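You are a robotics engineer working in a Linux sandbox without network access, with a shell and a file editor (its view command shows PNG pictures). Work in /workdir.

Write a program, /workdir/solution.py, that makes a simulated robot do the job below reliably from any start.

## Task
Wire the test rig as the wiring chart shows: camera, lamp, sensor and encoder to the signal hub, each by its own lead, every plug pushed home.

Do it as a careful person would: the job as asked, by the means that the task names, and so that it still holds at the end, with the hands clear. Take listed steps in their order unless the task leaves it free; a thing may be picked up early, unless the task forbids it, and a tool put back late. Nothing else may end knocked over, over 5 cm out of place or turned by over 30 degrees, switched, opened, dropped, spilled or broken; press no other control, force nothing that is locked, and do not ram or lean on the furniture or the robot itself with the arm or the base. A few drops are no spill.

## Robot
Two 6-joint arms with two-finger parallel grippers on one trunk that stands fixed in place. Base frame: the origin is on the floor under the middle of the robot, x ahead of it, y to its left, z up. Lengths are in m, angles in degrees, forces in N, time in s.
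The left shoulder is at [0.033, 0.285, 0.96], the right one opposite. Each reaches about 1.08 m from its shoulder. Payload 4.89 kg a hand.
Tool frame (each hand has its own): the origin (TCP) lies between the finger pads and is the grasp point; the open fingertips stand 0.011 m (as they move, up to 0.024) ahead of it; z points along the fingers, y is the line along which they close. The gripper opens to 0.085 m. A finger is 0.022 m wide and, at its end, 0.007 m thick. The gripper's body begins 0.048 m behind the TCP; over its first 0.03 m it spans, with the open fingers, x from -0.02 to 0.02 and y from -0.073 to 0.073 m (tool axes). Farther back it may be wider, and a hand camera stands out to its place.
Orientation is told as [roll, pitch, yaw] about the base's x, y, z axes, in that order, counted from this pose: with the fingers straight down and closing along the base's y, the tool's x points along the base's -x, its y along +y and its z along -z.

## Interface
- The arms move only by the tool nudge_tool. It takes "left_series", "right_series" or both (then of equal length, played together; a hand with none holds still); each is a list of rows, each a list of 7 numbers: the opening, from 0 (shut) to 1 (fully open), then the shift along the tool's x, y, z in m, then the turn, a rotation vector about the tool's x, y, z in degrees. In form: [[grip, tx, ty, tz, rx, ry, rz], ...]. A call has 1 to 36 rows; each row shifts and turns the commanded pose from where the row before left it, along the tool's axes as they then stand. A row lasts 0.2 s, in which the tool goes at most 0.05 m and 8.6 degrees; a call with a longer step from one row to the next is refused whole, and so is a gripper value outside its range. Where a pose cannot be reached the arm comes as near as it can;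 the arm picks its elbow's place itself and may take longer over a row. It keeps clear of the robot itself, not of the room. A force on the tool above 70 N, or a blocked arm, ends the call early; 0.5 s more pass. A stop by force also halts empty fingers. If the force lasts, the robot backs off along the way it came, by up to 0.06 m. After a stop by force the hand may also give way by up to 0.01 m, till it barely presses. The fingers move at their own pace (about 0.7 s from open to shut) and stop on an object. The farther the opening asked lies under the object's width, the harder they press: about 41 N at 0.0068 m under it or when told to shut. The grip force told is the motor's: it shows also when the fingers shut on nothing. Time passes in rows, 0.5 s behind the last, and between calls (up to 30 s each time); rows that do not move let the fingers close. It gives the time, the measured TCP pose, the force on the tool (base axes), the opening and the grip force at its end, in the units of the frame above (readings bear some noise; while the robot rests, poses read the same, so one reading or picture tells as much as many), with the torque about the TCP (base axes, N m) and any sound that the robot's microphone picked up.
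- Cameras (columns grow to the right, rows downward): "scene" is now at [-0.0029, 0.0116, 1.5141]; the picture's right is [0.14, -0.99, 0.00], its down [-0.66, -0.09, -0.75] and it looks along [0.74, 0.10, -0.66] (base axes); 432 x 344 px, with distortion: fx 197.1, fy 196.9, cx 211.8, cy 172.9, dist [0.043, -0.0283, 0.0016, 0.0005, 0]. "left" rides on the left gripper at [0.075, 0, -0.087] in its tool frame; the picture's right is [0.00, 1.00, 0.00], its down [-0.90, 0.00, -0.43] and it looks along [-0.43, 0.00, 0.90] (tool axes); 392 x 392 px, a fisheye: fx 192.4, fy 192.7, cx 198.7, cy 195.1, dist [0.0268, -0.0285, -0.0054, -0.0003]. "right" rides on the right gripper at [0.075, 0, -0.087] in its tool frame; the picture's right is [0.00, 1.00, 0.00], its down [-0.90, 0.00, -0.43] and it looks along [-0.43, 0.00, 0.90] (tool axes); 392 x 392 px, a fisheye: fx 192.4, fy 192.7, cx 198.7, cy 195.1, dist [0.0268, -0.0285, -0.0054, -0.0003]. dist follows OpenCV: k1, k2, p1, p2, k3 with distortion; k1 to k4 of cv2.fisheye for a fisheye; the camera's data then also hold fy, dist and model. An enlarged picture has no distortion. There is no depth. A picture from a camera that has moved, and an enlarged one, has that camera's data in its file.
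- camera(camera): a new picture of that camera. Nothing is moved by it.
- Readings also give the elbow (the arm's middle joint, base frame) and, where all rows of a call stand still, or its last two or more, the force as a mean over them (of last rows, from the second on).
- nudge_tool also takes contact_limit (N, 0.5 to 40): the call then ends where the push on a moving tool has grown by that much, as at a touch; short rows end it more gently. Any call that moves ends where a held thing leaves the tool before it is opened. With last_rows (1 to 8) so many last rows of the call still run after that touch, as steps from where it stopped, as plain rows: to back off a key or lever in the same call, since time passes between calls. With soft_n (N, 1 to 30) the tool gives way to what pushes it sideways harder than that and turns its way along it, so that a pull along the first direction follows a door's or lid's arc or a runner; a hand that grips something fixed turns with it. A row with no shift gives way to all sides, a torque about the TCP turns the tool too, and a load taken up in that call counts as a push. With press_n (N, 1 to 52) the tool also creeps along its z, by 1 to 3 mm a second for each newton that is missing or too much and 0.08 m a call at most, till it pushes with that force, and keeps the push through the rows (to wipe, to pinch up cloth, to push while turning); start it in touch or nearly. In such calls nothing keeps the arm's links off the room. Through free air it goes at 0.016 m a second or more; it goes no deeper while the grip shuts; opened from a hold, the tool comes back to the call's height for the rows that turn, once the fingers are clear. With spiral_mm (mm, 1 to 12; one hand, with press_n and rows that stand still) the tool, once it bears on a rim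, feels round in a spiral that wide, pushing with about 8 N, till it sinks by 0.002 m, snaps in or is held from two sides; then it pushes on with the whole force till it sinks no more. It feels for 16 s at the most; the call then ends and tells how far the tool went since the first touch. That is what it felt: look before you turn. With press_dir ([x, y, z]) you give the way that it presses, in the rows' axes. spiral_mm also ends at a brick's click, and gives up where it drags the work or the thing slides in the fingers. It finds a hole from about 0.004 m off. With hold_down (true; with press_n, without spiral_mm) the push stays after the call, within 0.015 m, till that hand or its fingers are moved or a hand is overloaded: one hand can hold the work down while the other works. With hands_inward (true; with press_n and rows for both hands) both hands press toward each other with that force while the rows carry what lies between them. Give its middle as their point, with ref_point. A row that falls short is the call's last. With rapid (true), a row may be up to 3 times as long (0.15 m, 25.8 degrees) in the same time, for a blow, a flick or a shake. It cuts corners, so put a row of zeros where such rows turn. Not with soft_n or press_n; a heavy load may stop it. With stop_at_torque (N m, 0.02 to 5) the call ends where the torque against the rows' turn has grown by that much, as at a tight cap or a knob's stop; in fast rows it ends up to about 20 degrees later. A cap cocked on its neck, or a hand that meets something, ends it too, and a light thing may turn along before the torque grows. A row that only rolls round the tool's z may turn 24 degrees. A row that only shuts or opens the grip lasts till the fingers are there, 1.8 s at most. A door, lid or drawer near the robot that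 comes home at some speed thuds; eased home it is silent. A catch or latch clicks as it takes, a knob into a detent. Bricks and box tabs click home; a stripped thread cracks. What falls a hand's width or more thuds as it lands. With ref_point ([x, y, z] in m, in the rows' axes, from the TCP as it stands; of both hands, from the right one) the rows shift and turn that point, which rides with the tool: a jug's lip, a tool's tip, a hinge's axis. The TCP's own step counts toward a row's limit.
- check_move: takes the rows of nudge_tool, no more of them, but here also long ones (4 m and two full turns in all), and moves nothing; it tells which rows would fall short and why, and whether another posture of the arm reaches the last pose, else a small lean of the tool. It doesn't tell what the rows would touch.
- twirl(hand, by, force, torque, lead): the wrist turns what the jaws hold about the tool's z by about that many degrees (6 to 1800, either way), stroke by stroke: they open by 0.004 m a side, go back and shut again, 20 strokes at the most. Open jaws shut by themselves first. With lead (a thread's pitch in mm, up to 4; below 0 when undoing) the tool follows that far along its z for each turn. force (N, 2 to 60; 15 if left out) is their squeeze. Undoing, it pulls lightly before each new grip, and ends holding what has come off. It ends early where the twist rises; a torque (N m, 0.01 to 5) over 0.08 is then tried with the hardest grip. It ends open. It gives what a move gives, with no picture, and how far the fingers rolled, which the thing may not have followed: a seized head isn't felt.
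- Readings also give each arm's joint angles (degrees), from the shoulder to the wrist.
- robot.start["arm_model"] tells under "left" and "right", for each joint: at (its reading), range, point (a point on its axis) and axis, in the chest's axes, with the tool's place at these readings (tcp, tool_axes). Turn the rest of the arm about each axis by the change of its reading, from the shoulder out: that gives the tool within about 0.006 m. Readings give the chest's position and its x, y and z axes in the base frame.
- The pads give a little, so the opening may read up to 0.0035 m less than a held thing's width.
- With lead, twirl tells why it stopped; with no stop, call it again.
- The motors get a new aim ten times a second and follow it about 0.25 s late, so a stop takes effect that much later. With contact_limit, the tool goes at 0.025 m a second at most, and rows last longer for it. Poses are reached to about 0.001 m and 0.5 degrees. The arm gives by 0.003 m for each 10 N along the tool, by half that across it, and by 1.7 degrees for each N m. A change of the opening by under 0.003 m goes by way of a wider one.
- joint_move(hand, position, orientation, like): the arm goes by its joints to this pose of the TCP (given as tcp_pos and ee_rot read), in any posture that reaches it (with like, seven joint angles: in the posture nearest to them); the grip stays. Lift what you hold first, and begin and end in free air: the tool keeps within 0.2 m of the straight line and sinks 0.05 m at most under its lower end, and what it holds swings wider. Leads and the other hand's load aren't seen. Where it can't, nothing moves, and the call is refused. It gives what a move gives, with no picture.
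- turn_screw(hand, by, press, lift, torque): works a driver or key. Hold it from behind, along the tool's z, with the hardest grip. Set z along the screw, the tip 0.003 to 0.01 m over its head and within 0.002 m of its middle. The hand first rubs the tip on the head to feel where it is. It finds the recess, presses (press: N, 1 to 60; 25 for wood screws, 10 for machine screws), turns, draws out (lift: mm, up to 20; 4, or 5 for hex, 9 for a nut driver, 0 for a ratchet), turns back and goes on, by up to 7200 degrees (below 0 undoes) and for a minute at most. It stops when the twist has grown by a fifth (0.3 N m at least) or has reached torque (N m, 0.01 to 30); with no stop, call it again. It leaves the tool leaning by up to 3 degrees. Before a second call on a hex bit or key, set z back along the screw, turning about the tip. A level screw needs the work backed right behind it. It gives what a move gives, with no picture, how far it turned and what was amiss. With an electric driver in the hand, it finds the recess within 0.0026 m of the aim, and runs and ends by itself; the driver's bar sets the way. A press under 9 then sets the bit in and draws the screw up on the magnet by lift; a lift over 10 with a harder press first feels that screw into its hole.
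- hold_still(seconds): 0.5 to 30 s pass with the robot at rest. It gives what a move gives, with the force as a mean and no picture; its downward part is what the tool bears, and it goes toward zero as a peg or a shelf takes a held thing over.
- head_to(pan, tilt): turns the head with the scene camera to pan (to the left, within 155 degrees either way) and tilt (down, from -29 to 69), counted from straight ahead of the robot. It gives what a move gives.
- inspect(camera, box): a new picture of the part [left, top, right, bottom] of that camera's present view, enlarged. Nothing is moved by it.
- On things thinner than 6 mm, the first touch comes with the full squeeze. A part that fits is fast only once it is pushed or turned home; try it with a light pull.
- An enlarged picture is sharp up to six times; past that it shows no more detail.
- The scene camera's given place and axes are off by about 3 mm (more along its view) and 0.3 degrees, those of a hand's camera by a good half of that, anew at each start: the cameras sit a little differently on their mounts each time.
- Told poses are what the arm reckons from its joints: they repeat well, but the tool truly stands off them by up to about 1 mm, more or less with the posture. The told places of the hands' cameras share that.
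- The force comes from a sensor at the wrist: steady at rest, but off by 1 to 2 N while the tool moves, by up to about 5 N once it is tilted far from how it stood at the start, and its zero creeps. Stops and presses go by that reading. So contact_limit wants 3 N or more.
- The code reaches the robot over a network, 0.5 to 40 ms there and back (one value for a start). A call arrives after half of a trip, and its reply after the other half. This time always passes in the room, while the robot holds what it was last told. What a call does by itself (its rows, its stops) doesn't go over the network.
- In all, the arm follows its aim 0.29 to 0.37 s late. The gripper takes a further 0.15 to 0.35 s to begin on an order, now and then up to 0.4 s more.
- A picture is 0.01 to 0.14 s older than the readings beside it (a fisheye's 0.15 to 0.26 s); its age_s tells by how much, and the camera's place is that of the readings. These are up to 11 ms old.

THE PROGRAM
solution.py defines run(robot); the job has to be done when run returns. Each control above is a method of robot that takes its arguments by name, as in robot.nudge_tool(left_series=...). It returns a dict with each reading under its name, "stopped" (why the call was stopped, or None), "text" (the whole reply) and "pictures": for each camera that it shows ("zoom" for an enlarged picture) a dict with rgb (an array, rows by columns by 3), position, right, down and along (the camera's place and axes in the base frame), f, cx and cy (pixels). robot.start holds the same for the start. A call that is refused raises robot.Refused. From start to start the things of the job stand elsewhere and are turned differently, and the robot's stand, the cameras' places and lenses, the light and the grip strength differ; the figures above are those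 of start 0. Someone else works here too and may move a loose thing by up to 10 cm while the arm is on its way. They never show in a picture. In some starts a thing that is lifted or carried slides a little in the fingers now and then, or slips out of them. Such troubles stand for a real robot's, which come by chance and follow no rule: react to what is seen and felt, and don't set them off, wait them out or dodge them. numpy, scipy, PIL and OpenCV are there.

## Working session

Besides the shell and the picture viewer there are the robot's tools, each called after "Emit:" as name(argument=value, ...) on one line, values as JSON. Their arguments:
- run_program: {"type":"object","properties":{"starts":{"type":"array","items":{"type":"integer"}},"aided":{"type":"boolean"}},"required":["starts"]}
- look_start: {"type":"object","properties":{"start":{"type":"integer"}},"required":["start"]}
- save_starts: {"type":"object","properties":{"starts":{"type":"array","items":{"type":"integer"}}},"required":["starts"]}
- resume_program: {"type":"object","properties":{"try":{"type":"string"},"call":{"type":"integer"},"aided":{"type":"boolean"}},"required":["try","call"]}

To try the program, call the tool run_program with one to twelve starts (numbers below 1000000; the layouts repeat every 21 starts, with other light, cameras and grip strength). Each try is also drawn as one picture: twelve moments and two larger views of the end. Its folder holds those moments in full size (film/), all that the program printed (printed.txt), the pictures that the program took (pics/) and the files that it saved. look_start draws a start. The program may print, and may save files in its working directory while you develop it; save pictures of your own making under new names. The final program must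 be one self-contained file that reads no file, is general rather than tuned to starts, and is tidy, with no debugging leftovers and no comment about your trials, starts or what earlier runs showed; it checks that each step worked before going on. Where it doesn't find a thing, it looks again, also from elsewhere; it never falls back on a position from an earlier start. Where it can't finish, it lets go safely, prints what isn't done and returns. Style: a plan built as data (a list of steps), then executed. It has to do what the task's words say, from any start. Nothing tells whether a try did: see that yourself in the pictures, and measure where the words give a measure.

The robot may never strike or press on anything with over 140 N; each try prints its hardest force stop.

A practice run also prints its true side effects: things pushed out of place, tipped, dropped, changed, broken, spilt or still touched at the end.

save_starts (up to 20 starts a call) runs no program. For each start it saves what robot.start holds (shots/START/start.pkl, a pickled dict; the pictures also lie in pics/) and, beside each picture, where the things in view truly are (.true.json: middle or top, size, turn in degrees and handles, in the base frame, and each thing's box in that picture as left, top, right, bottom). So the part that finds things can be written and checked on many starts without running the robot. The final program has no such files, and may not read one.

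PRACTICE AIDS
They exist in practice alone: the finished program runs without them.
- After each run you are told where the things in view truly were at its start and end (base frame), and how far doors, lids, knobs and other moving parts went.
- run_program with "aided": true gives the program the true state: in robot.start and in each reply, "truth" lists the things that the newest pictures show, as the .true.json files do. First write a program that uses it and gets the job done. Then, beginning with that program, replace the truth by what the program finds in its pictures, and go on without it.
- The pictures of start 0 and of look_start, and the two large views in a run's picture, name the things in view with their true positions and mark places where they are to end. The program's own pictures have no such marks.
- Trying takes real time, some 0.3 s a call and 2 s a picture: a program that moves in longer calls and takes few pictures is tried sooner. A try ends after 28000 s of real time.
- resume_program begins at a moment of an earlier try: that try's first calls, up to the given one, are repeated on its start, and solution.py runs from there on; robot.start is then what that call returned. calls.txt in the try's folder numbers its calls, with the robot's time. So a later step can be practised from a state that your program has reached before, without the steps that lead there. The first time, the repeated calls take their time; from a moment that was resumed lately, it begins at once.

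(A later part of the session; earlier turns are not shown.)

View /tmp/m.png

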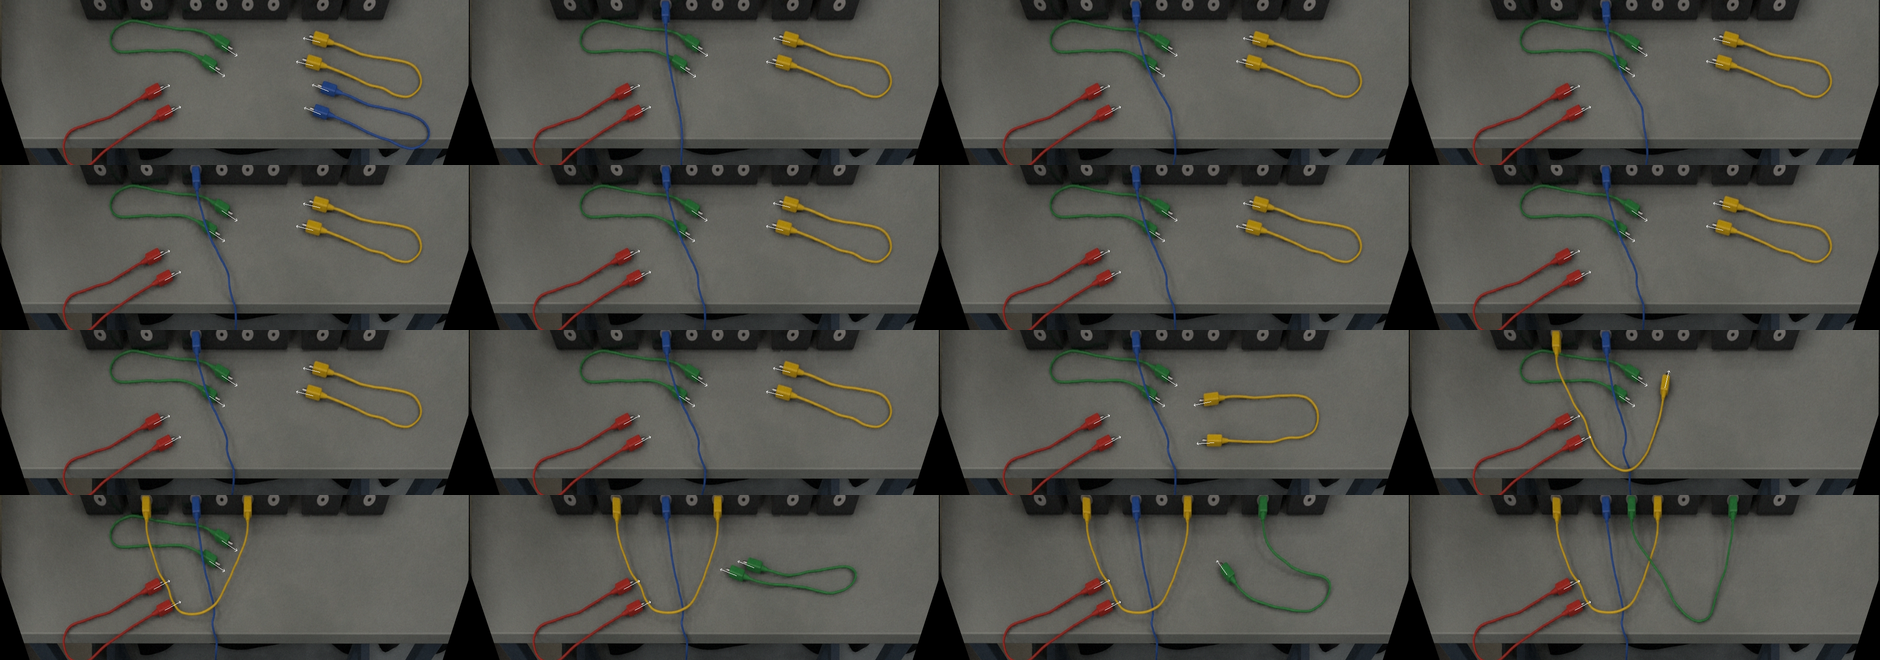

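```bash
cd /workdir && wc -l src/*.py && cat src/a_head.py src/g_job.py
```

```text
  129 src/a_head.py
  120 src/b_view.py
  125 src/c_rig.py
  232 src/d_plug.py
  210 src/e_arm.py
  304 src/f_plan.py
  375 src/g_job.py
 1495 total
"""Wires a test rig as its chart shows.

The head camera finds the sockets, reads the chart and maps the leads. Each lead is then
connected by short plans (lists of steps) that are made from the newest map: a plug that
can be gripped goes to a free socket of its lead; one that is covered, cramped or out of
reach is first moved to a clear spot. The hand cameras guide every grip and every push.

Places are in the rig's frame: its origin lies on the bench under the middle of the row of
sockets, with x into their faces, y to the left and z up. Lengths are in m, angles in degrees.
"""
from collections import Counter, namedtuple
from functools import cached_property
from itertools import product

import cv2
import numpy as np
from numpy.lib.stride_tricks import sliding_window_view
from scipy.optimize import least_squares, linear_sum_assignment
from scipy.spatial.transform import Rotation

HANDS = {"left": 1, "right": -1}
HUES = {"red": 0, "yellow": 48, "green": 135, "blue": 220}
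LABELS = {colour: number for number, colour in enumerate(HUES, 1)}
AHEAD, LEFT, UP = np.eye(3)

# Sizes of the parts. A plug's frame lies in the middle of its body, x toward the pin.
PLUG_HALF = np.array([0.015, 0.0075, 0.0075])
PLUG_EDGE_RADIUS = 0.003
SLEEVE_END = -0.027
SLEEVE_RADII = (0.0031, 0.005)
PIN_LENGTH = 0.010
PLUG_LENGTH = PIN_LENGTH + PLUG_HALF[0] - SLEEVE_END
CABLE_RADIUS = 0.002
CABLE_LENGTH = 0.415
RING_RADIUS = 0.011
HOLE_RADIUS = 0.00325
PORT_PITCH = 0.050
SOCKET_HEIGHT = 0.030
BENCH_HALF_WIDTH = 0.46

# Blocks that the arms keep out of, as lowest and highest corner: the boxes, what stands on
# them, the chart, the table to the left of the bench, and what stands on that.
KEEP_OUT = np.array([[[0.0, -0.305, -1.0], [1.0, 0.305, 0.062]],
                     [[0.053, -0.305, -1.0], [1.0, 0.305, 0.15]],
                     [[0.18, -0.305, -1.0], [1.0, 0.305, 0.29]],
                     [[-0.33, 0.46, -1.0], [1.0, 1.0, 0.18]],
                     [[-0.2, 0.52, -1.0], [1.0, 1.0, 0.45]]])


class Setback(Exception):
    """A step did not work; the scene has to be looked at again."""


def unit(vector):
    return vector / np.linalg.norm(vector, axis=-1, keepdims=True)


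def distance(a, b):
    return np.linalg.norm(a - b, axis=-1)


def box_distance(beyond):
    """The signed distance to a box, from how far a point lies beyond it along each axis."""
    return np.linalg.norm(np.maximum(beyond, 0), axis=-1) + np.minimum(beyond.max(-1), 0)


def level(yaw):
    """The level direction that lies yaw degrees to the left of x."""
    return np.array([np.cos(np.radians(yaw)), np.sin(np.radians(yaw)), 0.0])


def heading(vector):
    return float(np.degrees(np.arctan2(vector[1], vector[0])))


def wrap(angle):
    return (angle + 180.0) % 360.0 - 180.0


def turned(roll=0.0, pitch=0.0, yaw=0.0):
    return Rotation.from_euler("xyz", [roll, pitch, yaw], degrees=True).as_matrix()


def at_height(point, height):
    return np.array([point[0], point[1], height])


def grid(corner, across, down, columns, rows):
    """Points of a flat raster, rows by columns by 3."""
    u, v = np.meshgrid(np.arange(columns), np.arange(rows))
    return corner + u[..., None] * across + v[..., None] * down


def patch(xs, ys, height):
    """A level raster between two bounds in x and two in y, with a point to each mm."""
    columns, rows = (int(round(1000 * (high - low))) + 1 for low, high in (xs, ys))
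    return grid(np.array([xs[0], ys[0], height]), 0.001 * AHEAD, 0.001 * LEFT, columns, rows)


class Pose(namedtuple("Pose", "at axes")):
    """A place and three axes (the columns of a matrix)."""

    def world(self, points):
        return np.asarray(points) @ self.axes.T + self.at

    def local(self, points):
        return (np.asarray(points) - self.at) @ self.axes

    def then(self, other):
        return Pose(self.world(other.at), self.axes @ other.axes)

    def inverse(self):
        return Pose(-self.at @ self.axes, self.axes.T)

    def shifted(self, by):
        return Pose(self.at + by, self.axes)

    @property
    def ahead(self):
        return self.axes[:, 0]

    @property
    def yaw(self):
        return heading(self.ahead)


BASE = Pose(np.zeros(3), np.eye(3))


# ---------------------------------------------------------------- the job

PARKING = np.array([0.46, 0.41, 1.10])
SEARCH_POINTS = [(0.8, 0.0, 0.77), (0.8, 0.3, 0.77), (0.8, -0.3, 0.77), (0.6, 0.0, 0.8), (1.0, 0.0, 0.75), (0.7, 0.0, 0.95)]
SURVEY_POINTS = [(-0.11, y, 0.0) for y in (0.28, 0.0, -0.28)]
HOVER = 0.045
CARRY_HEIGHT = 0.05
CARRY_LANE = -0.085
TRAVEL_HEIGHT = 0.14
HOME_TOLERANCE = 0.0015


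def execute(plan):
    """Runs a list of steps; each is an action followed by its arguments."""
    for action, *arguments in plan:
        action(*arguments)


def attempt(plan):
    """Runs a list of steps up to the first that fails; tells whether all of them worked."""
    try:
        execute(plan)
    except Setback as setback:
        print(f"setback: {setback}")
        return False
    return True


class Job:
    def __init__(self, robot):
        self.body = Body(robot)
        self.head = Head(self.body)
        self.arms = [Arm(self.body, name) for name in HANDS]
        self.rig = self.bench = None
        self.links = []
        self.failures = []
        self.lifts = Counter()
        self.in_hand = None

    # ------------------------------------------------------------ getting ready

    def park(self, arm):
        """Takes an arm up and out of the head camera's way."""
        way = [Stance(arm.frame.local(PARKING * [1, arm.side, 1]), 0.0, 0.0)]
        if self.rig and arm.stance.tip_height < TRAVEL_HEIGHT:
            way.insert(0, arm.stance.lifted_to(TRAVEL_HEIGHT))
        arm.move(*way)

    def find_rig(self):
        """Finds the sockets and reads the chart, turning the head to other places until that works."""
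        for point in SEARCH_POINTS:
            middle = np.array(point)
            self.head.turn_to(middle)
            frame = BASE.shifted(middle)
            for _ in range(2):
                pictures = self.head.pictures(frame, SURVEY_POINTS, 0.2)
                views = [View(picture) for picture in pictures]
                rings = rings_in(views, frame.world(SOCKET_HEIGHT * UP))
                if len(rings) < 5:
                    break
                rig = Rig(views[0], rings)
                frame = rig.frame
                chart_middle = np.array([0.2, 0.0, 0.19])
                chart = View(self.head.pictures(frame, [chart_middle], 0.26)[0], frame)
                links = read_chart(chart, chart_middle, rig, [View(picture, frame) for picture in pictures])
                if links:
                    self.rig, self.links = rig, links
                    for arm in self.arms:
                        arm.frame = frame
                    return
        raise Setback("the rig and its chart were not found")

    def bare_spot(self):
        spots = patch((self.bench.front + 0.04, -0.06), (-0.1, 0.1), 0.0).reshape(-1, 3)
        return spots[np.argmax(self.bench.lookup(self.bench.room(), spots))]

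    def centre_camera(self, arm):
        """Sees the open fingers against the bare bench, to learn where the hand camera truly sits."""
        arm.opening = PLUG_OPENING
        stance = Stance(self.bare_spot() - 0.04 * AHEAD, 0.0, 0.0)
        arm.move(stance.lifted_to(TRAVEL_HEIGHT), stance.lifted_to(0.07), settle=True)
        arm.camera_error += finger_line(arm.look(arm.pose.world(0.017 * UP), 0.036), arm.pose)

    def sight_rig(self, arm):
        """Places the rig anew for an arm, by the rings that its own camera sees."""
        for x, y, z in ((-0.08, 0.0, 0.17), (-0.10, 0.04 * arm.side, 0.19), (-0.06, -0.03 * arm.side, 0.16)):
            arm.move(Stance(np.array([x, y, z]), 0.0, 20.0), settle=True)
            offset = self.rig.offset_in(arm.look(SOCKET_HEIGHT * UP, 0.12))
            if offset:
                arm.frame = arm.frame.then(offset)
                return
        raise Setback(f"the {arm.name} hand camera does not find the sockets")

    def feel_bench(self, arm):
        """Touches a bare spot of the bench, to learn how low the fingertips may go."""
        stance = Stance(self.bare_spot(), 0.0, 0.0)
        arm.move(stance.lifted_to(0.06), stance.lifted_to(0.02))
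        if arm.feel(stance.lifted_to(0.005), limit=4.0)["stopped"]:
            return
        if arm.feel(stance.lifted_to(-0.008), limit=4.0, pace=0.0015)["stopped"]:
            arm.floor = float(np.clip(arm.stance.tip_height, -0.004, 0.004))

    # ------------------------------------------------------------ looking

    def survey(self):
        pictures = self.head.pictures(self.rig.frame, SURVEY_POINTS, 0.2)
        self.bench = Bench([View(picture, self.rig.frame) for picture in pictures], self.rig, self.links)

    def survey_by_hand(self, arm):
        arm.move(Stance(np.array([-0.1, 0.05 * arm.side, 0.33]), 0.0, 0.0), settle=True)
        self.bench = Bench([arm.look(np.array(point) * [1, 0.8, 1], 0.22) for point in SURVEY_POINTS], self.rig, self.links)

    def sockets_to_do(self, link):
        """The link's sockets in which no plug is home."""
        plugged = self.bench.plugged[link]
        return [socket for socket in (link.port, link.device)
                if socket not in plugged or self.rig.seat(socket).local(plugged[socket].at)[0] < -HOME_TOLERANCE]

    # ------------------------------------------------------------ steps with a plug

    def hover(self, arm, stance, opening):
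        arm.opening = opening
        arm.move(stance.lifted_to(TRAVEL_HEIGHT), stance.shifted(HOVER * UP), settle=True)

    def lower_onto(self, arm, stance):
        """Lowers the open fingers from their hover round what they are to grip."""
        arm.feel(stance.shifted((HOVER - 0.005) * UP), stance.shifted(0.004 * UP))
        arm.feel(stance, pace=0.002)
        if arm.pose.at[2] > stance.at[2] + 0.004:
            raise Setback("the fingers came down on something")

    def grip_plug(self, arm, colour, expected, tilt):
        self.hover(arm, plug_stance(expected, tilt), PLUG_OPENING)
        view = arm.look(expected.at, 0.05)
        guesses = [expected] + [expected.then(Pose(0.003 * UP, turned(roll, 8))) for roll in (-25, 25)]
        fit = fit_plug(view, colour, guesses, [0.006, 0.006, 0.002, 10, 7, 10])
        plug = fit.pose
        if fit.filled < 0.7 or fit.matched < 0.03 or distance(plug.at, expected.at) > 0.014:
            raise Setback(f"the {colour} plug is not where it was seen")
        if fit.covered > 0.08:
            raise Setback(f"a lead lies over the {colour} plug")
        beside = view.seen_at(plug.world(flanks(0.011, 0.021, 0.013, CABLE_RADIUS - PLUG_HALF[2])))
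        tips = (TIPS_OVER_CABLE if np.mean(beside > 0) > 0.02 else LOW_TIPS) + arm.floor
        self.lower_onto(arm, plug_stance(Pose(at_height(plug.at, expected.at[2]), plug.axes), tilt, tips))
        gap = arm.grip(0.0)
        if abs(gap - 2 * PLUG_HALF[1]) > 0.0025:
            raise Setback(f"the fingers shut to {gap:.4f} m, not on the {colour} plug alone")
        pitch = -np.degrees(np.arcsin(plug.ahead[2]))
        self.in_hand = Pose(arm.pose.local(plug.at) * [1, 0, 1], arm.pose.axes.T @ turned(0, pitch, arm.stance.yaw))

    def check_held_plug(self, arm, colour, view):
        """Measures how the plug sits in the fingers."""
        expected = arm.pose.then(self.in_hand)
        guesses = [expected] + [expected.then(Pose(np.zeros(3), turned(pitch=pitch))) for pitch in (-12, 12)]
        fit = fit_plug(view, colour, guesses, [0.0025, 0.001, 0.0015, 0.5, 3.5, 0.7], gripped=True)
        if fit.matched < 0.008 or fit.filled < 0.2:
            raise Setback(f"the {colour} plug has slipped")
        self.in_hand = arm.pose.inverse().then(fit.pose)

    def stance_for(self, arm, plug):
        """The stance that puts the held plug's pin where a level pose has it, with the plug as level as the arm allows."""
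        tool = plug.then(self.in_hand.inverse())
        pin = (PLUG_HALF[0] + PIN_LENGTH) * AHEAD
        level_tilt = np.clip(-np.degrees(np.arcsin(tool.axes[2, 0])), -2, 35)
        for tilt in level_tilt + np.arange(0, 11, 2):
            stance = Stance(plug.at, heading(tool.axes[:, 1]) - 90, tilt)
            stance = stance.shifted(plug.world(pin) - stance.pose.then(self.in_hand).world(pin))
            if arm.reach_left(stance) > SPARE_REACH:
                break
        return stance

    def carry_plug(self, arm, place):
        """Takes the plug along the row of sockets and then to a pose. It turns late, so that its lead sweeps little."""
        start, goal = arm.stance.lifted_to(CARRY_HEIGHT), self.stance_for(arm, place)
        way = [start, goal.lifted_to(CARRY_HEIGHT), goal]
        entry = start.shifted(min(CARRY_LANE - start.at[0], 0) * AHEAD)
        for lane in ([entry, entry.shifted(share * (goal.at[1] - start.at[1]) * LEFT)] for share in (1.0, 0.7, 0.4)):
            if all(arm.reach_left(stance) > SPARE_REACH for stance in lane):
                way[1:1] = lane
                break
        arm.move(*way, pace=0.03, settle=True)

    def plug_in(self, arm, colour, socket):
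        """From the standoff, aims the pin by the hand camera and pushes the plug home."""
        seat = self.rig.seat(socket)
        for _ in range(3):
            view = arm.look(arm.pose.world(self.in_hand.world(0.01 * AHEAD)), 0.036)
            self.check_held_plug(arm, colour, view)
            ring = spot_ring(view, self.rig.sockets[socket], 0.006, 0.0075)
            aim = self.stance_for(arm, seat if ring is None else seat.shifted(ring - self.rig.sockets[socket]))
            if block_clearance(aim.pose.world(HULLS[PLUG_OPENING])) < -0.001:
                raise Setback(f"the {colour} plug sits too far back in the fingers")
            arm.move(aim.shifted(-0.025 * AHEAD), aim.shifted(-(PIN_LENGTH + 0.005) * AHEAD), pace=0.008)
            if self.push_home(arm, aim) or self.search_hole(arm, aim):
                return
            arm.move(aim.shifted(-STANDOFF * AHEAD), pace=0.01, settle=True)
        raise Setback(f"the {colour} plug does not go in")

    @staticmethod
    def is_home(arm, aim, reply):
        short = aim.at[0] - arm.pose.at[0]
        return short < (0.007 if "snap" in reply["text"] else 0.0015)

    def push_home(self, arm, aim):
        start = aim.shifted((arm.pose.at[0] - aim.at[0] + 0.001) * AHEAD)
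        return self.is_home(arm, aim, arm.feel(start, aim.shifted(0.012 * AHEAD), limit=20.0, pace=0.0015))

    def search_hole(self, arm, aim):
        forward = [float(part) for part in arm.pose.axes.T @ AHEAD]
        return self.is_home(arm, aim, arm.nudge([np.zeros(6)] * 3, press_n=20, press_dir=forward, spiral_mm=7))

    def seat_plug(self, arm, socket):
        """Pushes home a gripped plug that already sticks in its socket."""
        plug = arm.pose.then(self.in_hand)
        if not self.push_home(arm, arm.stance.shifted((self.rig.seat(socket).at[0] - plug.at[0]) * AHEAD)):
            raise Setback("the plug does not go home")

    def lay_plug(self, arm, colour, place):
        self.carry_plug(arm, place.shifted(0.015 * UP))
        self.check_held_plug(arm, colour, arm.look(arm.pose.world(self.in_hand.at), 0.036))
        goal = self.stance_for(arm, place)
        arm.feel(goal.lifted_to(max(goal.tip_height, LOW_TIPS + arm.floor)), pace=0.003)

    def let_go(self, arm, opening):
        arm.grip(opening)
        self.in_hand = None
        arm.move(arm.stance.shifted(0.03 * UP), pace=0.015)

    # ------------------------------------------------------------ steps with a cable

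    def grip_cable(self, arm, colour, hold):
        self.hover(arm, hold.stance, CABLE_OPENING)
        spot = fit_cable(arm.look(hold.spot.at, 0.045), colour, hold.spot)
        if spot is None:
            raise Setback(f"the {colour} cable is not where it was seen")
        self.lower_onto(arm, Stance(spot.at, spot.yaw, 0.0).lifted_to(0.0007 + arm.floor))
        if arm.grip(0.0) > 3 * CABLE_RADIUS:
            raise Setback(f"the fingers shut on more than the {colour} cable")

    def lift_cable(self, arm, colour, way):
        """Lifts the gripped cable through the stances and makes sure that it came along."""
        arm.move(*way, pace=0.015, settle=True, gently=True)
        tips = arm.pose.then(BASE.shifted((FINGER_LENGTH - CABLE_RADIUS) * UP))
        shown = arm.look(tips.at, 0.03).seen_at(tips.world(patch((0.008, 0.018), (-0.005, 0.005), 0.0)))
        if np.mean(shown == LABELS[colour]) < 0.1:
            raise Setback(f"the {colour} cable is not in the fingers")

    def lay_cable(self, arm, way):
        """Lets what hangs from the fingers come to rest at the first stance, and lays it down through the others."""
        arm.move(way[0], pace=0.025, gently=True)
        arm.move(*way[1:-1], way[-1].shifted(0.017 * UP), pace=0.018, gently=True)
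        arm.feel(way[-1])

    @staticmethod
    def has_lead_on_fingers(arm):
        """Whether something as thick and long as a near cable shows along the fingers."""
        zone = arm.pose.world(grid(np.array([FINGER_HALF_WIDTH, -0.025, -0.025]), 0.001 * LEFT, 0.001 * UP, 51, 65))
        shown = arm.look(zone[32, 25], 0.04).seen_at(zone)
        thick = [cv2.erode((shown == label).astype(np.uint8), np.ones((3, 3))) for label in LABELS.values()]
        return any((cv2.connectedComponentsWithStats(mask)[2][1:, cv2.CC_STAT_HEIGHT] > 40).any() for mask in thick)

    def withdraw(self, arm):
        """Takes the open hand up. A lead that is caught on a finger is trailed off over the middle of the bench."""
        for side in (1, -1, 1, -1):
            raised = arm.stance.lifted_to(TRAVEL_HEIGHT)
            upright = Stance(raised.at + min(-0.1 - raised.at[0], 0) * AHEAD, raised.yaw, 0.0)
            arm.move(raised, upright, settle=True)
            if not self.has_lead_on_fingers(arm):
                return
            way = trailing(np.array([-0.14, 0.14 * side, 0.0]), side * LEFT, 0.2)
            self.lay_cable(arm, [arm.reaching(point + 0.005 * UP, 0.0) for point in way])

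    # ------------------------------------------------------------ plans

    def plans(self, link):
        """Yields the ways to get a link on from the newest look, as cost, hold and steps, the simplest first."""
        planner = Planner(self.rig, self.arms, self.bench, link, self.failures)
        colour = link.colour
        for socket in set(self.sockets_to_do(link)) & set(planner.plugged):
            arm = max(self.arms, key=lambda arm: planner.reach_left_at(socket, arm, TILTS[0]))
            plug = BASE.shifted(planner.plugged[socket].at)
            hold = Hold(0.0, arm, plug, plug_stance(plug, TILTS[0]), PLUG_OPENING, [], 0.0, 0.0)
            yield 0.0, hold, [(self.grip_plug, arm, colour, plug, TILTS[0]), (self.seat_plug, arm, socket)]

        # A lead that lies under a fixed one is lifted out whole, or it would end up looped round that one.
        trapped = 8.0 * (not planner.plugged and not self.lifts[link] and planner.is_trapped())
        if found := planner.best_connection():
            cost, hold, socket = found
            yield trapped + cost, hold, [
                (self.grip_plug, hold.arm, colour, hold.spot, hold.stance.tilt),
                (self.carry_plug, hold.arm, self.rig.seat(socket).shifted(-STANDOFF * AHEAD)),
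                (self.plug_in, hold.arm, colour, socket)]
        dragging = trapped + 2.0 * (not planner.plugged)
        if found := planner.best_move(planner.plug_holds()):
            cost, hold, place, _, _ = found
            yield dragging + 2.5 + (cost + hold.cost) / 2, hold, [
                (self.grip_plug, hold.arm, colour, hold.spot, hold.stance.tilt),
                (self.lay_plug, hold.arm, colour, place)]
        if found := planner.best_move(planner.neck_holds()):
            cost, hold, _, up, down = found
            yield dragging + 3.0 + cost / 2, hold, [
                (self.grip_cable, hold.arm, colour, hold),
                (self.lift_cable, hold.arm, colour, up),
                (self.lay_cable, hold.arm, down)]
        if not planner.plugged and (found := planner.best_pull()):
            cost, hold, way = found
            yield 2.5 + cost / 2, hold, [
                (self.grip_cable, hold.arm, colour, hold),
                (self.lift_cable, hold.arm, colour, way[:1]),
                (self.lay_cable, hold.arm, way)]
        if not planner.plugged and (found := planner.best_move(planner.middle_holds())):
            cost, hold, _, up, down = found
            yield 3.0 + 0.7 * self.lifts[link] + cost / 2, hold, [
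                (self.grip_cable, hold.arm, colour, hold),
                (self.lift_cable, hold.arm, colour, up),
                (self.lay_cable, hold.arm, down),
                (self.lifts.update, [link])]
        if planner.free and (found := planner.best_haul()):
            cost, hold, way = found
            yield 7.0 + 5.0 * len(planner.loose) + cost / 2, hold, [
                (self.grip_cable, hold.arm, colour, hold),
                (self.lift_cable, hold.arm, colour, way[:1]),
                (self.lay_cable, hold.arm, way)]

    def next_plan(self, link):
        options = []
        for option in self.plans(link):
            options.append(option)
            if option[0] < 2.5:
                break
        return cheapest(options)

    def set_down(self, arm):
        """Sets down what the shut hand may hold, well in from the bench's edge."""
        stance = arm.stance
        if stance.tip_height > 0.012 and arm.reading("finger_gap") > 0.001:
            over = stance.shifted((CARRY_LANE - stance.at[0]) * AHEAD)
            inward = 0.0 if self.in_hand else -0.7 * np.sign(stance.at[1]) * stance.tip_height
            self.lay_cable(arm, [over, over.shifted(inward * LEFT).lifted_to(0.004)])

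    def connect(self, link, tries):
        """Works on a link until both of its plugs are seen to be home."""
        for _ in range(tries):
            if not self.sockets_to_do(link):
                return
            found = self.next_plan(link)
            for arm in self.arms:
                if found is None:
                    attempt([(self.survey_by_hand, arm)])
                    attempt([(self.park, arm)])
                    found = self.next_plan(link)
            if found is None:
                return
            _, hold, plan = found
            if not attempt(plan):
                self.failures.append((hold.spot.at, hold.opening))
                if hold.arm.opening == 0.0:
                    attempt([(self.set_down, hold.arm)])
            for step in ((self.let_go, hold.arm, hold.opening), (self.withdraw, hold.arm), (self.park, hold.arm), (self.survey,)):
                attempt([step])


def run(robot):
    job = Job(robot)
    preparation = [(job.park, arm) for arm in job.arms] + [(job.find_rig,), (job.survey,)]
    preparation += [(step, arm) for arm in job.arms for step in (job.centre_camera, job.sight_rig, job.feel_bench, job.park)]
    if attempt(preparation):
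        execute([(job.connect, link, tries) for tries in (9, 5, 3) for link in job.links])
    undone = [link.colour for link in job.links if job.bench is None or job.sockets_to_do(link)]
    if undone or not job.links:
        print("not done:", ", ".join(f"the {colour} lead" for colour in undone) or "all leads")
    else:
        print("all leads are connected as the chart shows")
```

```bash
cd /workdir && cat src/f_plan.py
```

```text
# ---------------------------------------------------------------- choosing what to do

PLUG_OPENING = 0.025
CABLE_OPENING = 0.016
HULLS = {opening: gripper_hull(opening) for opening in (PLUG_OPENING, CABLE_OPENING)}
TILTS = (20, 10, 0, 30)
LOW_TIPS = 0.0015
TIPS_OVER_CABLE = 0.0048
DROP_HEIGHT = 0.008
STANDOFF = 0.035
RAISED_ZONE = -0.12  # beyond this x the leads that are plugged in hang in the air
BEND_LOSS = 0.022  # of a cable's length, this much is lost where it bends out of the fingers or a socket
LEG_SPACING = 0.048  # a lead springs back to a U with its plugs this far apart

# A way to take hold of a lead. spot is the pose of the plug or of the bit of cable that is gripped.
# ends tells where the plugs that come along will lie, in the spot's frame, once it is laid down
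# again, and hang how high it has to be lifted for them to hang free. slack is the length of cable
# to the other end.
Hold = namedtuple("Hold", "cost arm spot stance opening ends hang slack")


def plug_stance(plug, tilt, tip_height=LOW_TIPS):
    """The stance with the pads on a plug's body, and the fingertips that high over its underside."""
    stance = Stance(plug.at, plug.yaw, tilt).lifted_to(plug.at[2] - PLUG_HALF[2] + tip_height)
    return stance.shifted(-(0.002 + (stance.at - plug.at)[2] * np.tan(np.radians(tilt))) * level(plug.yaw))


def flanks(inner, outer, half_length, height):
    """Rasters to both sides of a frame's x axis."""
    strip = patch((-half_length, half_length), (inner, outer), height)
    return np.concatenate([strip, strip * [1, -1, 1]])


def trailing(spot, away, hang):
    """The way of the fingertips that lays down what hangs from them and ends over a spot, drawing the cable straight."""
    start = at_height(spot, 0.0) - (hang + 0.03) * away
    shares = [(0.0, 1.0), (0.44, 0.74), (0.81, 0.4)]
    return [start - 0.02 * away + (hang + 0.035) * UP, *(start + hang * (out * away + up * UP) for out, up in shares),
            at_height(spot, DROP_HEIGHT)]


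def strain(spare_reach):
    """The cost of working near the end of an arm's reach."""
    return 12 * max(0.0, 0.05 - spare_reach)


def cheapest(options):
    return min(options, key=lambda option: option[0], default=None)


class Planner:
    """Weighs the ways to get on with one lead, from one look at the bench."""

    def __init__(self, rig, arms, bench, link, failures):
        self.rig, self.arms, self.bench, self.failures = rig, arms, bench, failures
        self.colour, self.label = link.colour, LABELS[link.colour]
        self.plugged, self.loose = bench.plugged[link], bench.loose[link]
        self.free = [socket for socket in (link.port, link.device) if socket not in self.plugged]
        self.anchor = next((plug.world(SLEEVE_END * AHEAD) for plug in self.plugged.values()), None)
        self.all_plugs = [plug for other in bench.loose for plug in (*bench.plugged[other].values(), *bench.loose[other])]
        self.fixed_labels = [LABELS[other.colour] for other, plugs in bench.plugged.items() if other != link and plugs]

    @cached_property
    def room(self):
        return self.bench.room(None if self.plugged else self.colour)

    def course_from(self, plug):
        return self.bench.trace(self.colour, plug, [end for end in (*self.loose, *self.plugged.values()) if end is not plug])

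    def is_trapped(self):
        """Whether a lead that is plugged in crosses this one."""
        across = patch((0.0, 0.0), (-0.003, 0.003), 0.0)
        return any(np.isin(self.bench.seen_at(spot.world(across)), self.fixed_labels).any()
                   for plug in self.loose for spot in self.course_from(plug))

    def is_snagged(self, plug):
        """Whether the fingers would catch a cable that hangs in the air, or the lead's other plug, along with a plug."""
        labels, points = self.bench.clutter(self.colour, plug)
        raised = [self.label] + self.fixed_labels * int(plug.at[0] > RAISED_ZONE)
        overhead = [spot.at for anchor in self.plugged.values() for spot in self.course_from(anchor)[:24]]
        return (np.sum(np.isin(labels, raised) & (np.abs(points[:, 1]) < 0.016)) > 12
                or any(distance(spot, plug.at) < 0.018 for spot in overhead))

    def is_clear(self, stance, opening, held=None):
        """Whether the gripper stays off the rig and off all plugs but the one that it holds, and its body off the leads."""
        points = stance.pose.world(HULLS[opening])
        near = [plug for plug in self.all_plugs if plug is not held and distance(plug.at, stance.at) < 0.1]
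        return (block_clearance(points) > 0.003 and points[HULLS[opening][:, 2] < -0.04, 2].min() > 0.03
                and all(plug_distance(plug.local(points)).min() > 0.002 for plug in near))

    def reach_left_at(self, socket, arm, tilt):
        return arm.reach_left(plug_stance(self.rig.seat(socket), tilt).shifted(0.01 * AHEAD))

    def doubt(self, spot, opening):
        """The cost of holding a spot where such a hold has failed before."""
        return sum(2.0 for at, tried in self.failures if tried == opening and distance(at, spot.at) < 0.02)

    # ------------------------------------------------------------ ways to take hold

    def plug_holds(self):
        for plug in self.loose:
            over = self.bench.seen_at(plug.world(patch((-0.013, 0.022), (-0.004, 0.004), PLUG_HALF[2])))
            if np.mean((over > 0) & (over != self.label)) > 0.06:
                continue
            crowded = len(self.bench.clutter(self.colour, plug)[0]) > 15
            snagged = self.is_snagged(plug) or (crowded and len(self.loose) < len(self.free))
            for arm, (rank, tilt) in product(self.arms, enumerate(TILTS)):
                stance = plug_stance(plug, tilt)
                spare = arm.reach_left(stance)
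                if spare > SPARE_REACH and self.is_clear(stance, PLUG_OPENING, plug):
                    cost = 0.2 * rank + crowded * (0.3 + 0.02 * tilt) + 5 * snagged + strain(spare)
                    yield Hold(cost + self.doubt(plug, PLUG_OPENING), arm, plug, stance, PLUG_OPENING, [BASE], 0.0, CABLE_LENGTH)

    def cable_grips(self, plug):
        """Holds on bare bits of the cable, without ends; their slack is the length of cable to the given plug."""
        course = self.course_from(plug)
        in_the_air = plug.at[2] - PLUG_HALF[2]
        for step in range(3 + 2 * int(in_the_air / 0.003), len(course) - 1, 2):
            spot = Pose(course[step].at, turned(yaw=heading(course[step + 1].at - course[step - 1].at)))
            beside = self.bench.seen_at(spot.world(flanks(0.006, 0.018, 0.014, 0.0)))
            under = self.bench.seen_at(spot.world(patch((-0.012, 0.012), (-0.004, 0.004), 0.0)))
            stray = np.mean(beside > 0) + np.mean((under > 0) & (under != self.label))
            if spot.at[0] < self.bench.front + 0.003 or abs(spot.at[1]) > BENCH_HALF_WIDTH - 0.01 or stray > 0.08:
                continue
            for arm, turn in product(self.arms, (0, 180)):
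                grip = spot.then(Pose(np.zeros(3), turned(yaw=turn)))
                stance = Stance(grip.at, grip.yaw, 0).lifted_to(LOW_TIPS)
                spare = arm.reach_left(stance)
                if spare > SPARE_REACH and self.is_clear(stance, CABLE_OPENING):
                    cost = 15 * stray + abs(wrap(grip.yaw)) / 900 + strain(spare / 2) + self.doubt(grip, CABLE_OPENING)
                    yield Hold(cost, arm, grip, stance, CABLE_OPENING, [], 0.0, 0.005 * (step + 1) - in_the_air)

    def neck_holds(self):
        """Holds on the cable close behind a loose plug."""
        for plug in self.loose:
            for hold in self.cable_grips(plug):
                if hold.slack < 0.16:
                    way = heading(hold.spot.local(plug.at))
                    end = Pose((hold.slack - SLEEVE_END) * level(way), turned(yaw=way))
                    yield hold._replace(cost=hold.cost + 15 * hold.slack, ends=[end],
                                        hang=hold.slack + PLUG_LENGTH - BEND_LOSS, slack=CABLE_LENGTH - hold.slack)

    def middle_holds(self):
        """Holds by which the whole lead can be lifted."""
        for plug in self.loose:
            for hold in self.cable_grips(plug):
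                off_middle = abs(hold.slack - CABLE_LENGTH / 2)
                if off_middle < 0.14:
                    way = heading(hold.spot.local(np.mean([end.at for end in self.loose], 0)))
                    legs = CABLE_LENGTH / 2 + np.array([off_middle, -off_middle])
                    ends = [Pose((leg + 0.012) * level(way), turned(yaw=way)) for leg in legs]
                    yield hold._replace(cost=hold.cost + 25 * off_middle, ends=ends, hang=legs[0] + PLUG_LENGTH - BEND_LOSS)

    # ------------------------------------------------------------ ways into a socket

    def upset(self, places, yaw, other_places, side, socket):
        """The cost of what the springy lead does to its other plug, on that side, when the first goes to a socket.

        If the U is opened and drawn backward, the other plug stays. If it is drawn far forward, the other plug
        swings outward. Otherwise it follows to the rig, where it is hard to get at.
        """
        rest = next(other for other in self.free if other != socket)
        outward = side * level(yaw + 90)
        travel = self.rig.seat(socket).at - STANDOFF * AHEAD - places
        advance, closing = travel @ level(yaw), travel @ outward > 0
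        following = np.where(closing, 0.4 + 12 * np.clip(0.22 - advance, 0, 0.2), 1.2 * np.clip(advance / 0.08 + 0.25, 0, 1))
        swung_to = other_places[..., 0] + outward[0] * np.where(closing, 0.03, 0.35 * np.maximum(advance - 0.03, 0))
        cramped = 40 * np.maximum(self.bench.front + 0.04 - swung_to, 0) + 25 * np.maximum(swung_to + 0.055, 0)
        crossed = side * (self.rig.sockets[rest] - self.rig.sockets[socket])[1] < 0
        return 3 * crossed + following + cramped

    def best_connection(self):
        """The cheapest way for a plug to go straight into a socket: cost, hold and socket; or None."""
        options = []
        for hold, socket in product(self.plug_holds(), self.free):
            spare = self.reach_left_at(socket, hold.arm, hold.stance.tilt)
            if spare > SPARE_REACH:
                plug = hold.spot
                cost = hold.cost + strain(spare) + distance(plug.at, self.rig.sockets[socket])
                for other in self.loose:
                    if other is not plug:
                        cost += self.upset(plug.at, plug.yaw, other.at, np.sign(plug.local(other.at)[1]), socket)
                options.append((cost, hold, socket))
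        return cheapest(options)

    # ------------------------------------------------------------ ways to a better place

    def places(self, hold):
        """Poses to which a held spot could be laid, with their costs, the best first."""
        whole = len(hold.ends) == 2
        goal = self.rig.sockets[self.free].mean(0) - 0.13 * AHEAD
        scatter = 0.02 + 0.05 * hold.hang
        xs, ys = np.arange(-0.05 - scatter, self.bench.front + 0.04 + scatter, -0.012), np.arange(-0.33, 0.331, 0.015)
        landings = np.array(list(product(xs, ys, [hold.spot.at[2]])))
        options = []
        for pin in range(-105, 106, 15):
            axes = turned(yaw=pin - hold.ends[0].yaw)
            spots = landings - axes @ hold.ends[0].at
            aside = whole * LEG_SPACING / 2 * level(pin + 90)
            ends = np.array([spots + axes @ end.at + along * level(pin) + side * aside
                             for end, along, side in product(hold.ends, (-0.015, 0.025), (-1, 1))])
            crowding = 1 - np.minimum(self.bench.lookup(self.room, ends).min(0) / (scatter + 0.01), 1)
            costs = 4 * crowding + 2 * distance(landings, goal) + 6 * np.abs(landings - goal)[:, 0]
            if whole:
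                legs = np.array([spots + along * level(pin) + side * aside for along in (-0.02, 0.02, 0.07, 0.12) for side in (-1, 1)])
                costs += 1.5 * np.mean(self.bench.lookup(self.room, legs) < 0.03, 0)
                sockets = sorted(self.free, key=lambda socket: -self.rig.sockets[socket][1])
                costs += np.minimum(*(self.upset(landings - side * aside, pin, landings + side * aside, side, socket)
                                      for side, socket in zip((-1, 1), sockets)))
                costs += 15 * np.maximum(spots[:, 0] - RAISED_ZONE, 0)
            else:
                costs += abs(pin) / 200 + abs(wrap(pin - hold.spot.yaw - hold.ends[0].yaw)) / 300
            fine = (spots[:, 0] > self.bench.front + (0.05 if whole else 0.025)) & (spots[:, 0] < -0.05)
            fine &= np.abs(spots[:, 1]) < BENCH_HALF_WIDTH - 0.045
            if self.anchor is not None:
                fine &= distance(spots, self.anchor) < hold.slack - 0.07
                fine &= distance(landings + hold.hang * UP, self.anchor) < hold.slack - 0.08
            options += [(cost, Pose(spot, axes)) for cost, spot in zip(costs[fine], spots[fine])]
        return sorted(options, key=lambda option: option[0])

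    def is_handy(self, hold, place):
        """Whether the plugs can go on to their sockets once the held spot lies at a place."""
        ends = [place.then(end) for end in hold.ends]
        return all(any(min(self.reach_left_at(socket, arm, tilt), arm.reach_left(plug_stance(end, tilt)) - 0.02) > SPARE_REACH
                       for arm, end, tilt in product(self.arms, ends, TILTS[:2])) for socket in self.free)

    def stances_along(self, hold, points, yaw):
        """The stances that take a held cable through the points, or None."""
        way = []
        for point in points:
            stance = hold.arm.reaching(point, yaw)
            if stance is None or not self.is_clear(stance, hold.opening):
                return None
            way.append(stance)
        return way

    def laying(self, hold, place):
        """The stances that lay a hold down at a place, or None."""
        if hold.opening == PLUG_OPENING:
            stance = plug_stance(place, hold.stance.tilt)
            fine = hold.arm.reach_left(stance) > SPARE_REACH and self.is_clear(stance, PLUG_OPENING, hold.spot)
            return [stance] if fine else None
        return self.stances_along(hold, trailing(place.at, -level(place.yaw + hold.ends[0].yaw), hold.hang), place.yaw)

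    def lifting(self, hold):
        """The stances that lift a hold till its plugs hang free, or None.

        A whole lead is first drawn toward the rig, so that it drags no other lead over the bench's edge.
        """
        if hold.opening == PLUG_OPENING:
            return [hold.stance]
        top = at_height(hold.spot.at, hold.hang + 0.05)
        if self.anchor is not None and distance(top, self.anchor) > hold.slack - 2 * BEND_LOSS:
            return None
        if len(hold.ends) == 1:
            return self.stances_along(hold, [top], hold.spot.yaw)
        inward = max(-0.09 - top[0], 0) * AHEAD
        away = np.sign(hold.spot.at[1] - hold.spot.world(hold.ends[0].at)[1]) * LEFT
        ways = (self.stances_along(hold, [at_height(top + shift, 0.05), top + shift], hold.spot.yaw)
                for shift in (inward + 0.05 * away, inward, inward - 0.04 * away, 0.0))
        return next(filter(None, ways), None)

    def best_move(self, holds):
        """The cheapest way to lay the lead somewhere better by one of the holds, or None.

        It gives the cost, the hold, the place, and the stances on the way up and on the way down.
        """
        options = []
        for hold in sorted(holds, key=lambda hold: hold.cost)[:16]:
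            if len(options) < 4 and (up := self.lifting(hold)):
                for cost, place in self.places(hold)[:400]:
                    if self.is_handy(hold, place) and (down := self.laying(hold, place)):
                        options.append((hold.cost + cost, hold, place, up, down))
                        break
        return cheapest(options)

    def best_pull(self):
        """The cheapest way to pull in a loose lead whose middle is beyond the bench's edge: cost, hold and stances; or None."""
        holds = list(self.middle_holds())
        options = []
        if all(hold.hang > CABLE_LENGTH / 2 + PLUG_LENGTH - BEND_LOSS + 0.035 for hold in holds):
            for hold in holds:
                goal = at_height(hold.spot.at + 0.1 * AHEAD, DROP_HEIGHT)
                way = self.stances_along(hold, [hold.spot.at + 0.02 * UP, goal], hold.spot.yaw)
                if way and hold.spot.at[0] < self.bench.front + 0.05:
                    options.append((hold.cost, hold, way))
        return cheapest(options)

    def best_haul(self):
        """The cheapest way to draw in a lead by its plugged end: cost, hold and stances; or None."""
        options = []
        for plug in self.plugged.values():
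            for hold, side in product(self.cable_grips(plug), (1, -1)):
                radius = max(hold.slack - 2 * BEND_LOSS - 0.015, 0.0)
                up, out = unit(UP - 0.2 * AHEAD), unit(side * LEFT - 0.45 * AHEAD)
                arc = [self.anchor + radius * unit(share * out + (1 - share) * up) for share in (0.0, 0.35, 0.65, 1.0)]
                down = at_height(arc[-1], DROP_HEIGHT)
                way = self.stances_along(hold, [*arc[:-1], down], hold.spot.yaw)
                if way and radius > 0.05 and abs(down[1]) < BENCH_HALF_WIDTH - 0.045:
                    crowding = 1 - min(self.bench.lookup(self.room, down) / 0.05, 1)
                    options.append((hold.cost + crowding + 15 * abs(hold.slack - 0.28), hold, way))
        return cheapest(options)
```

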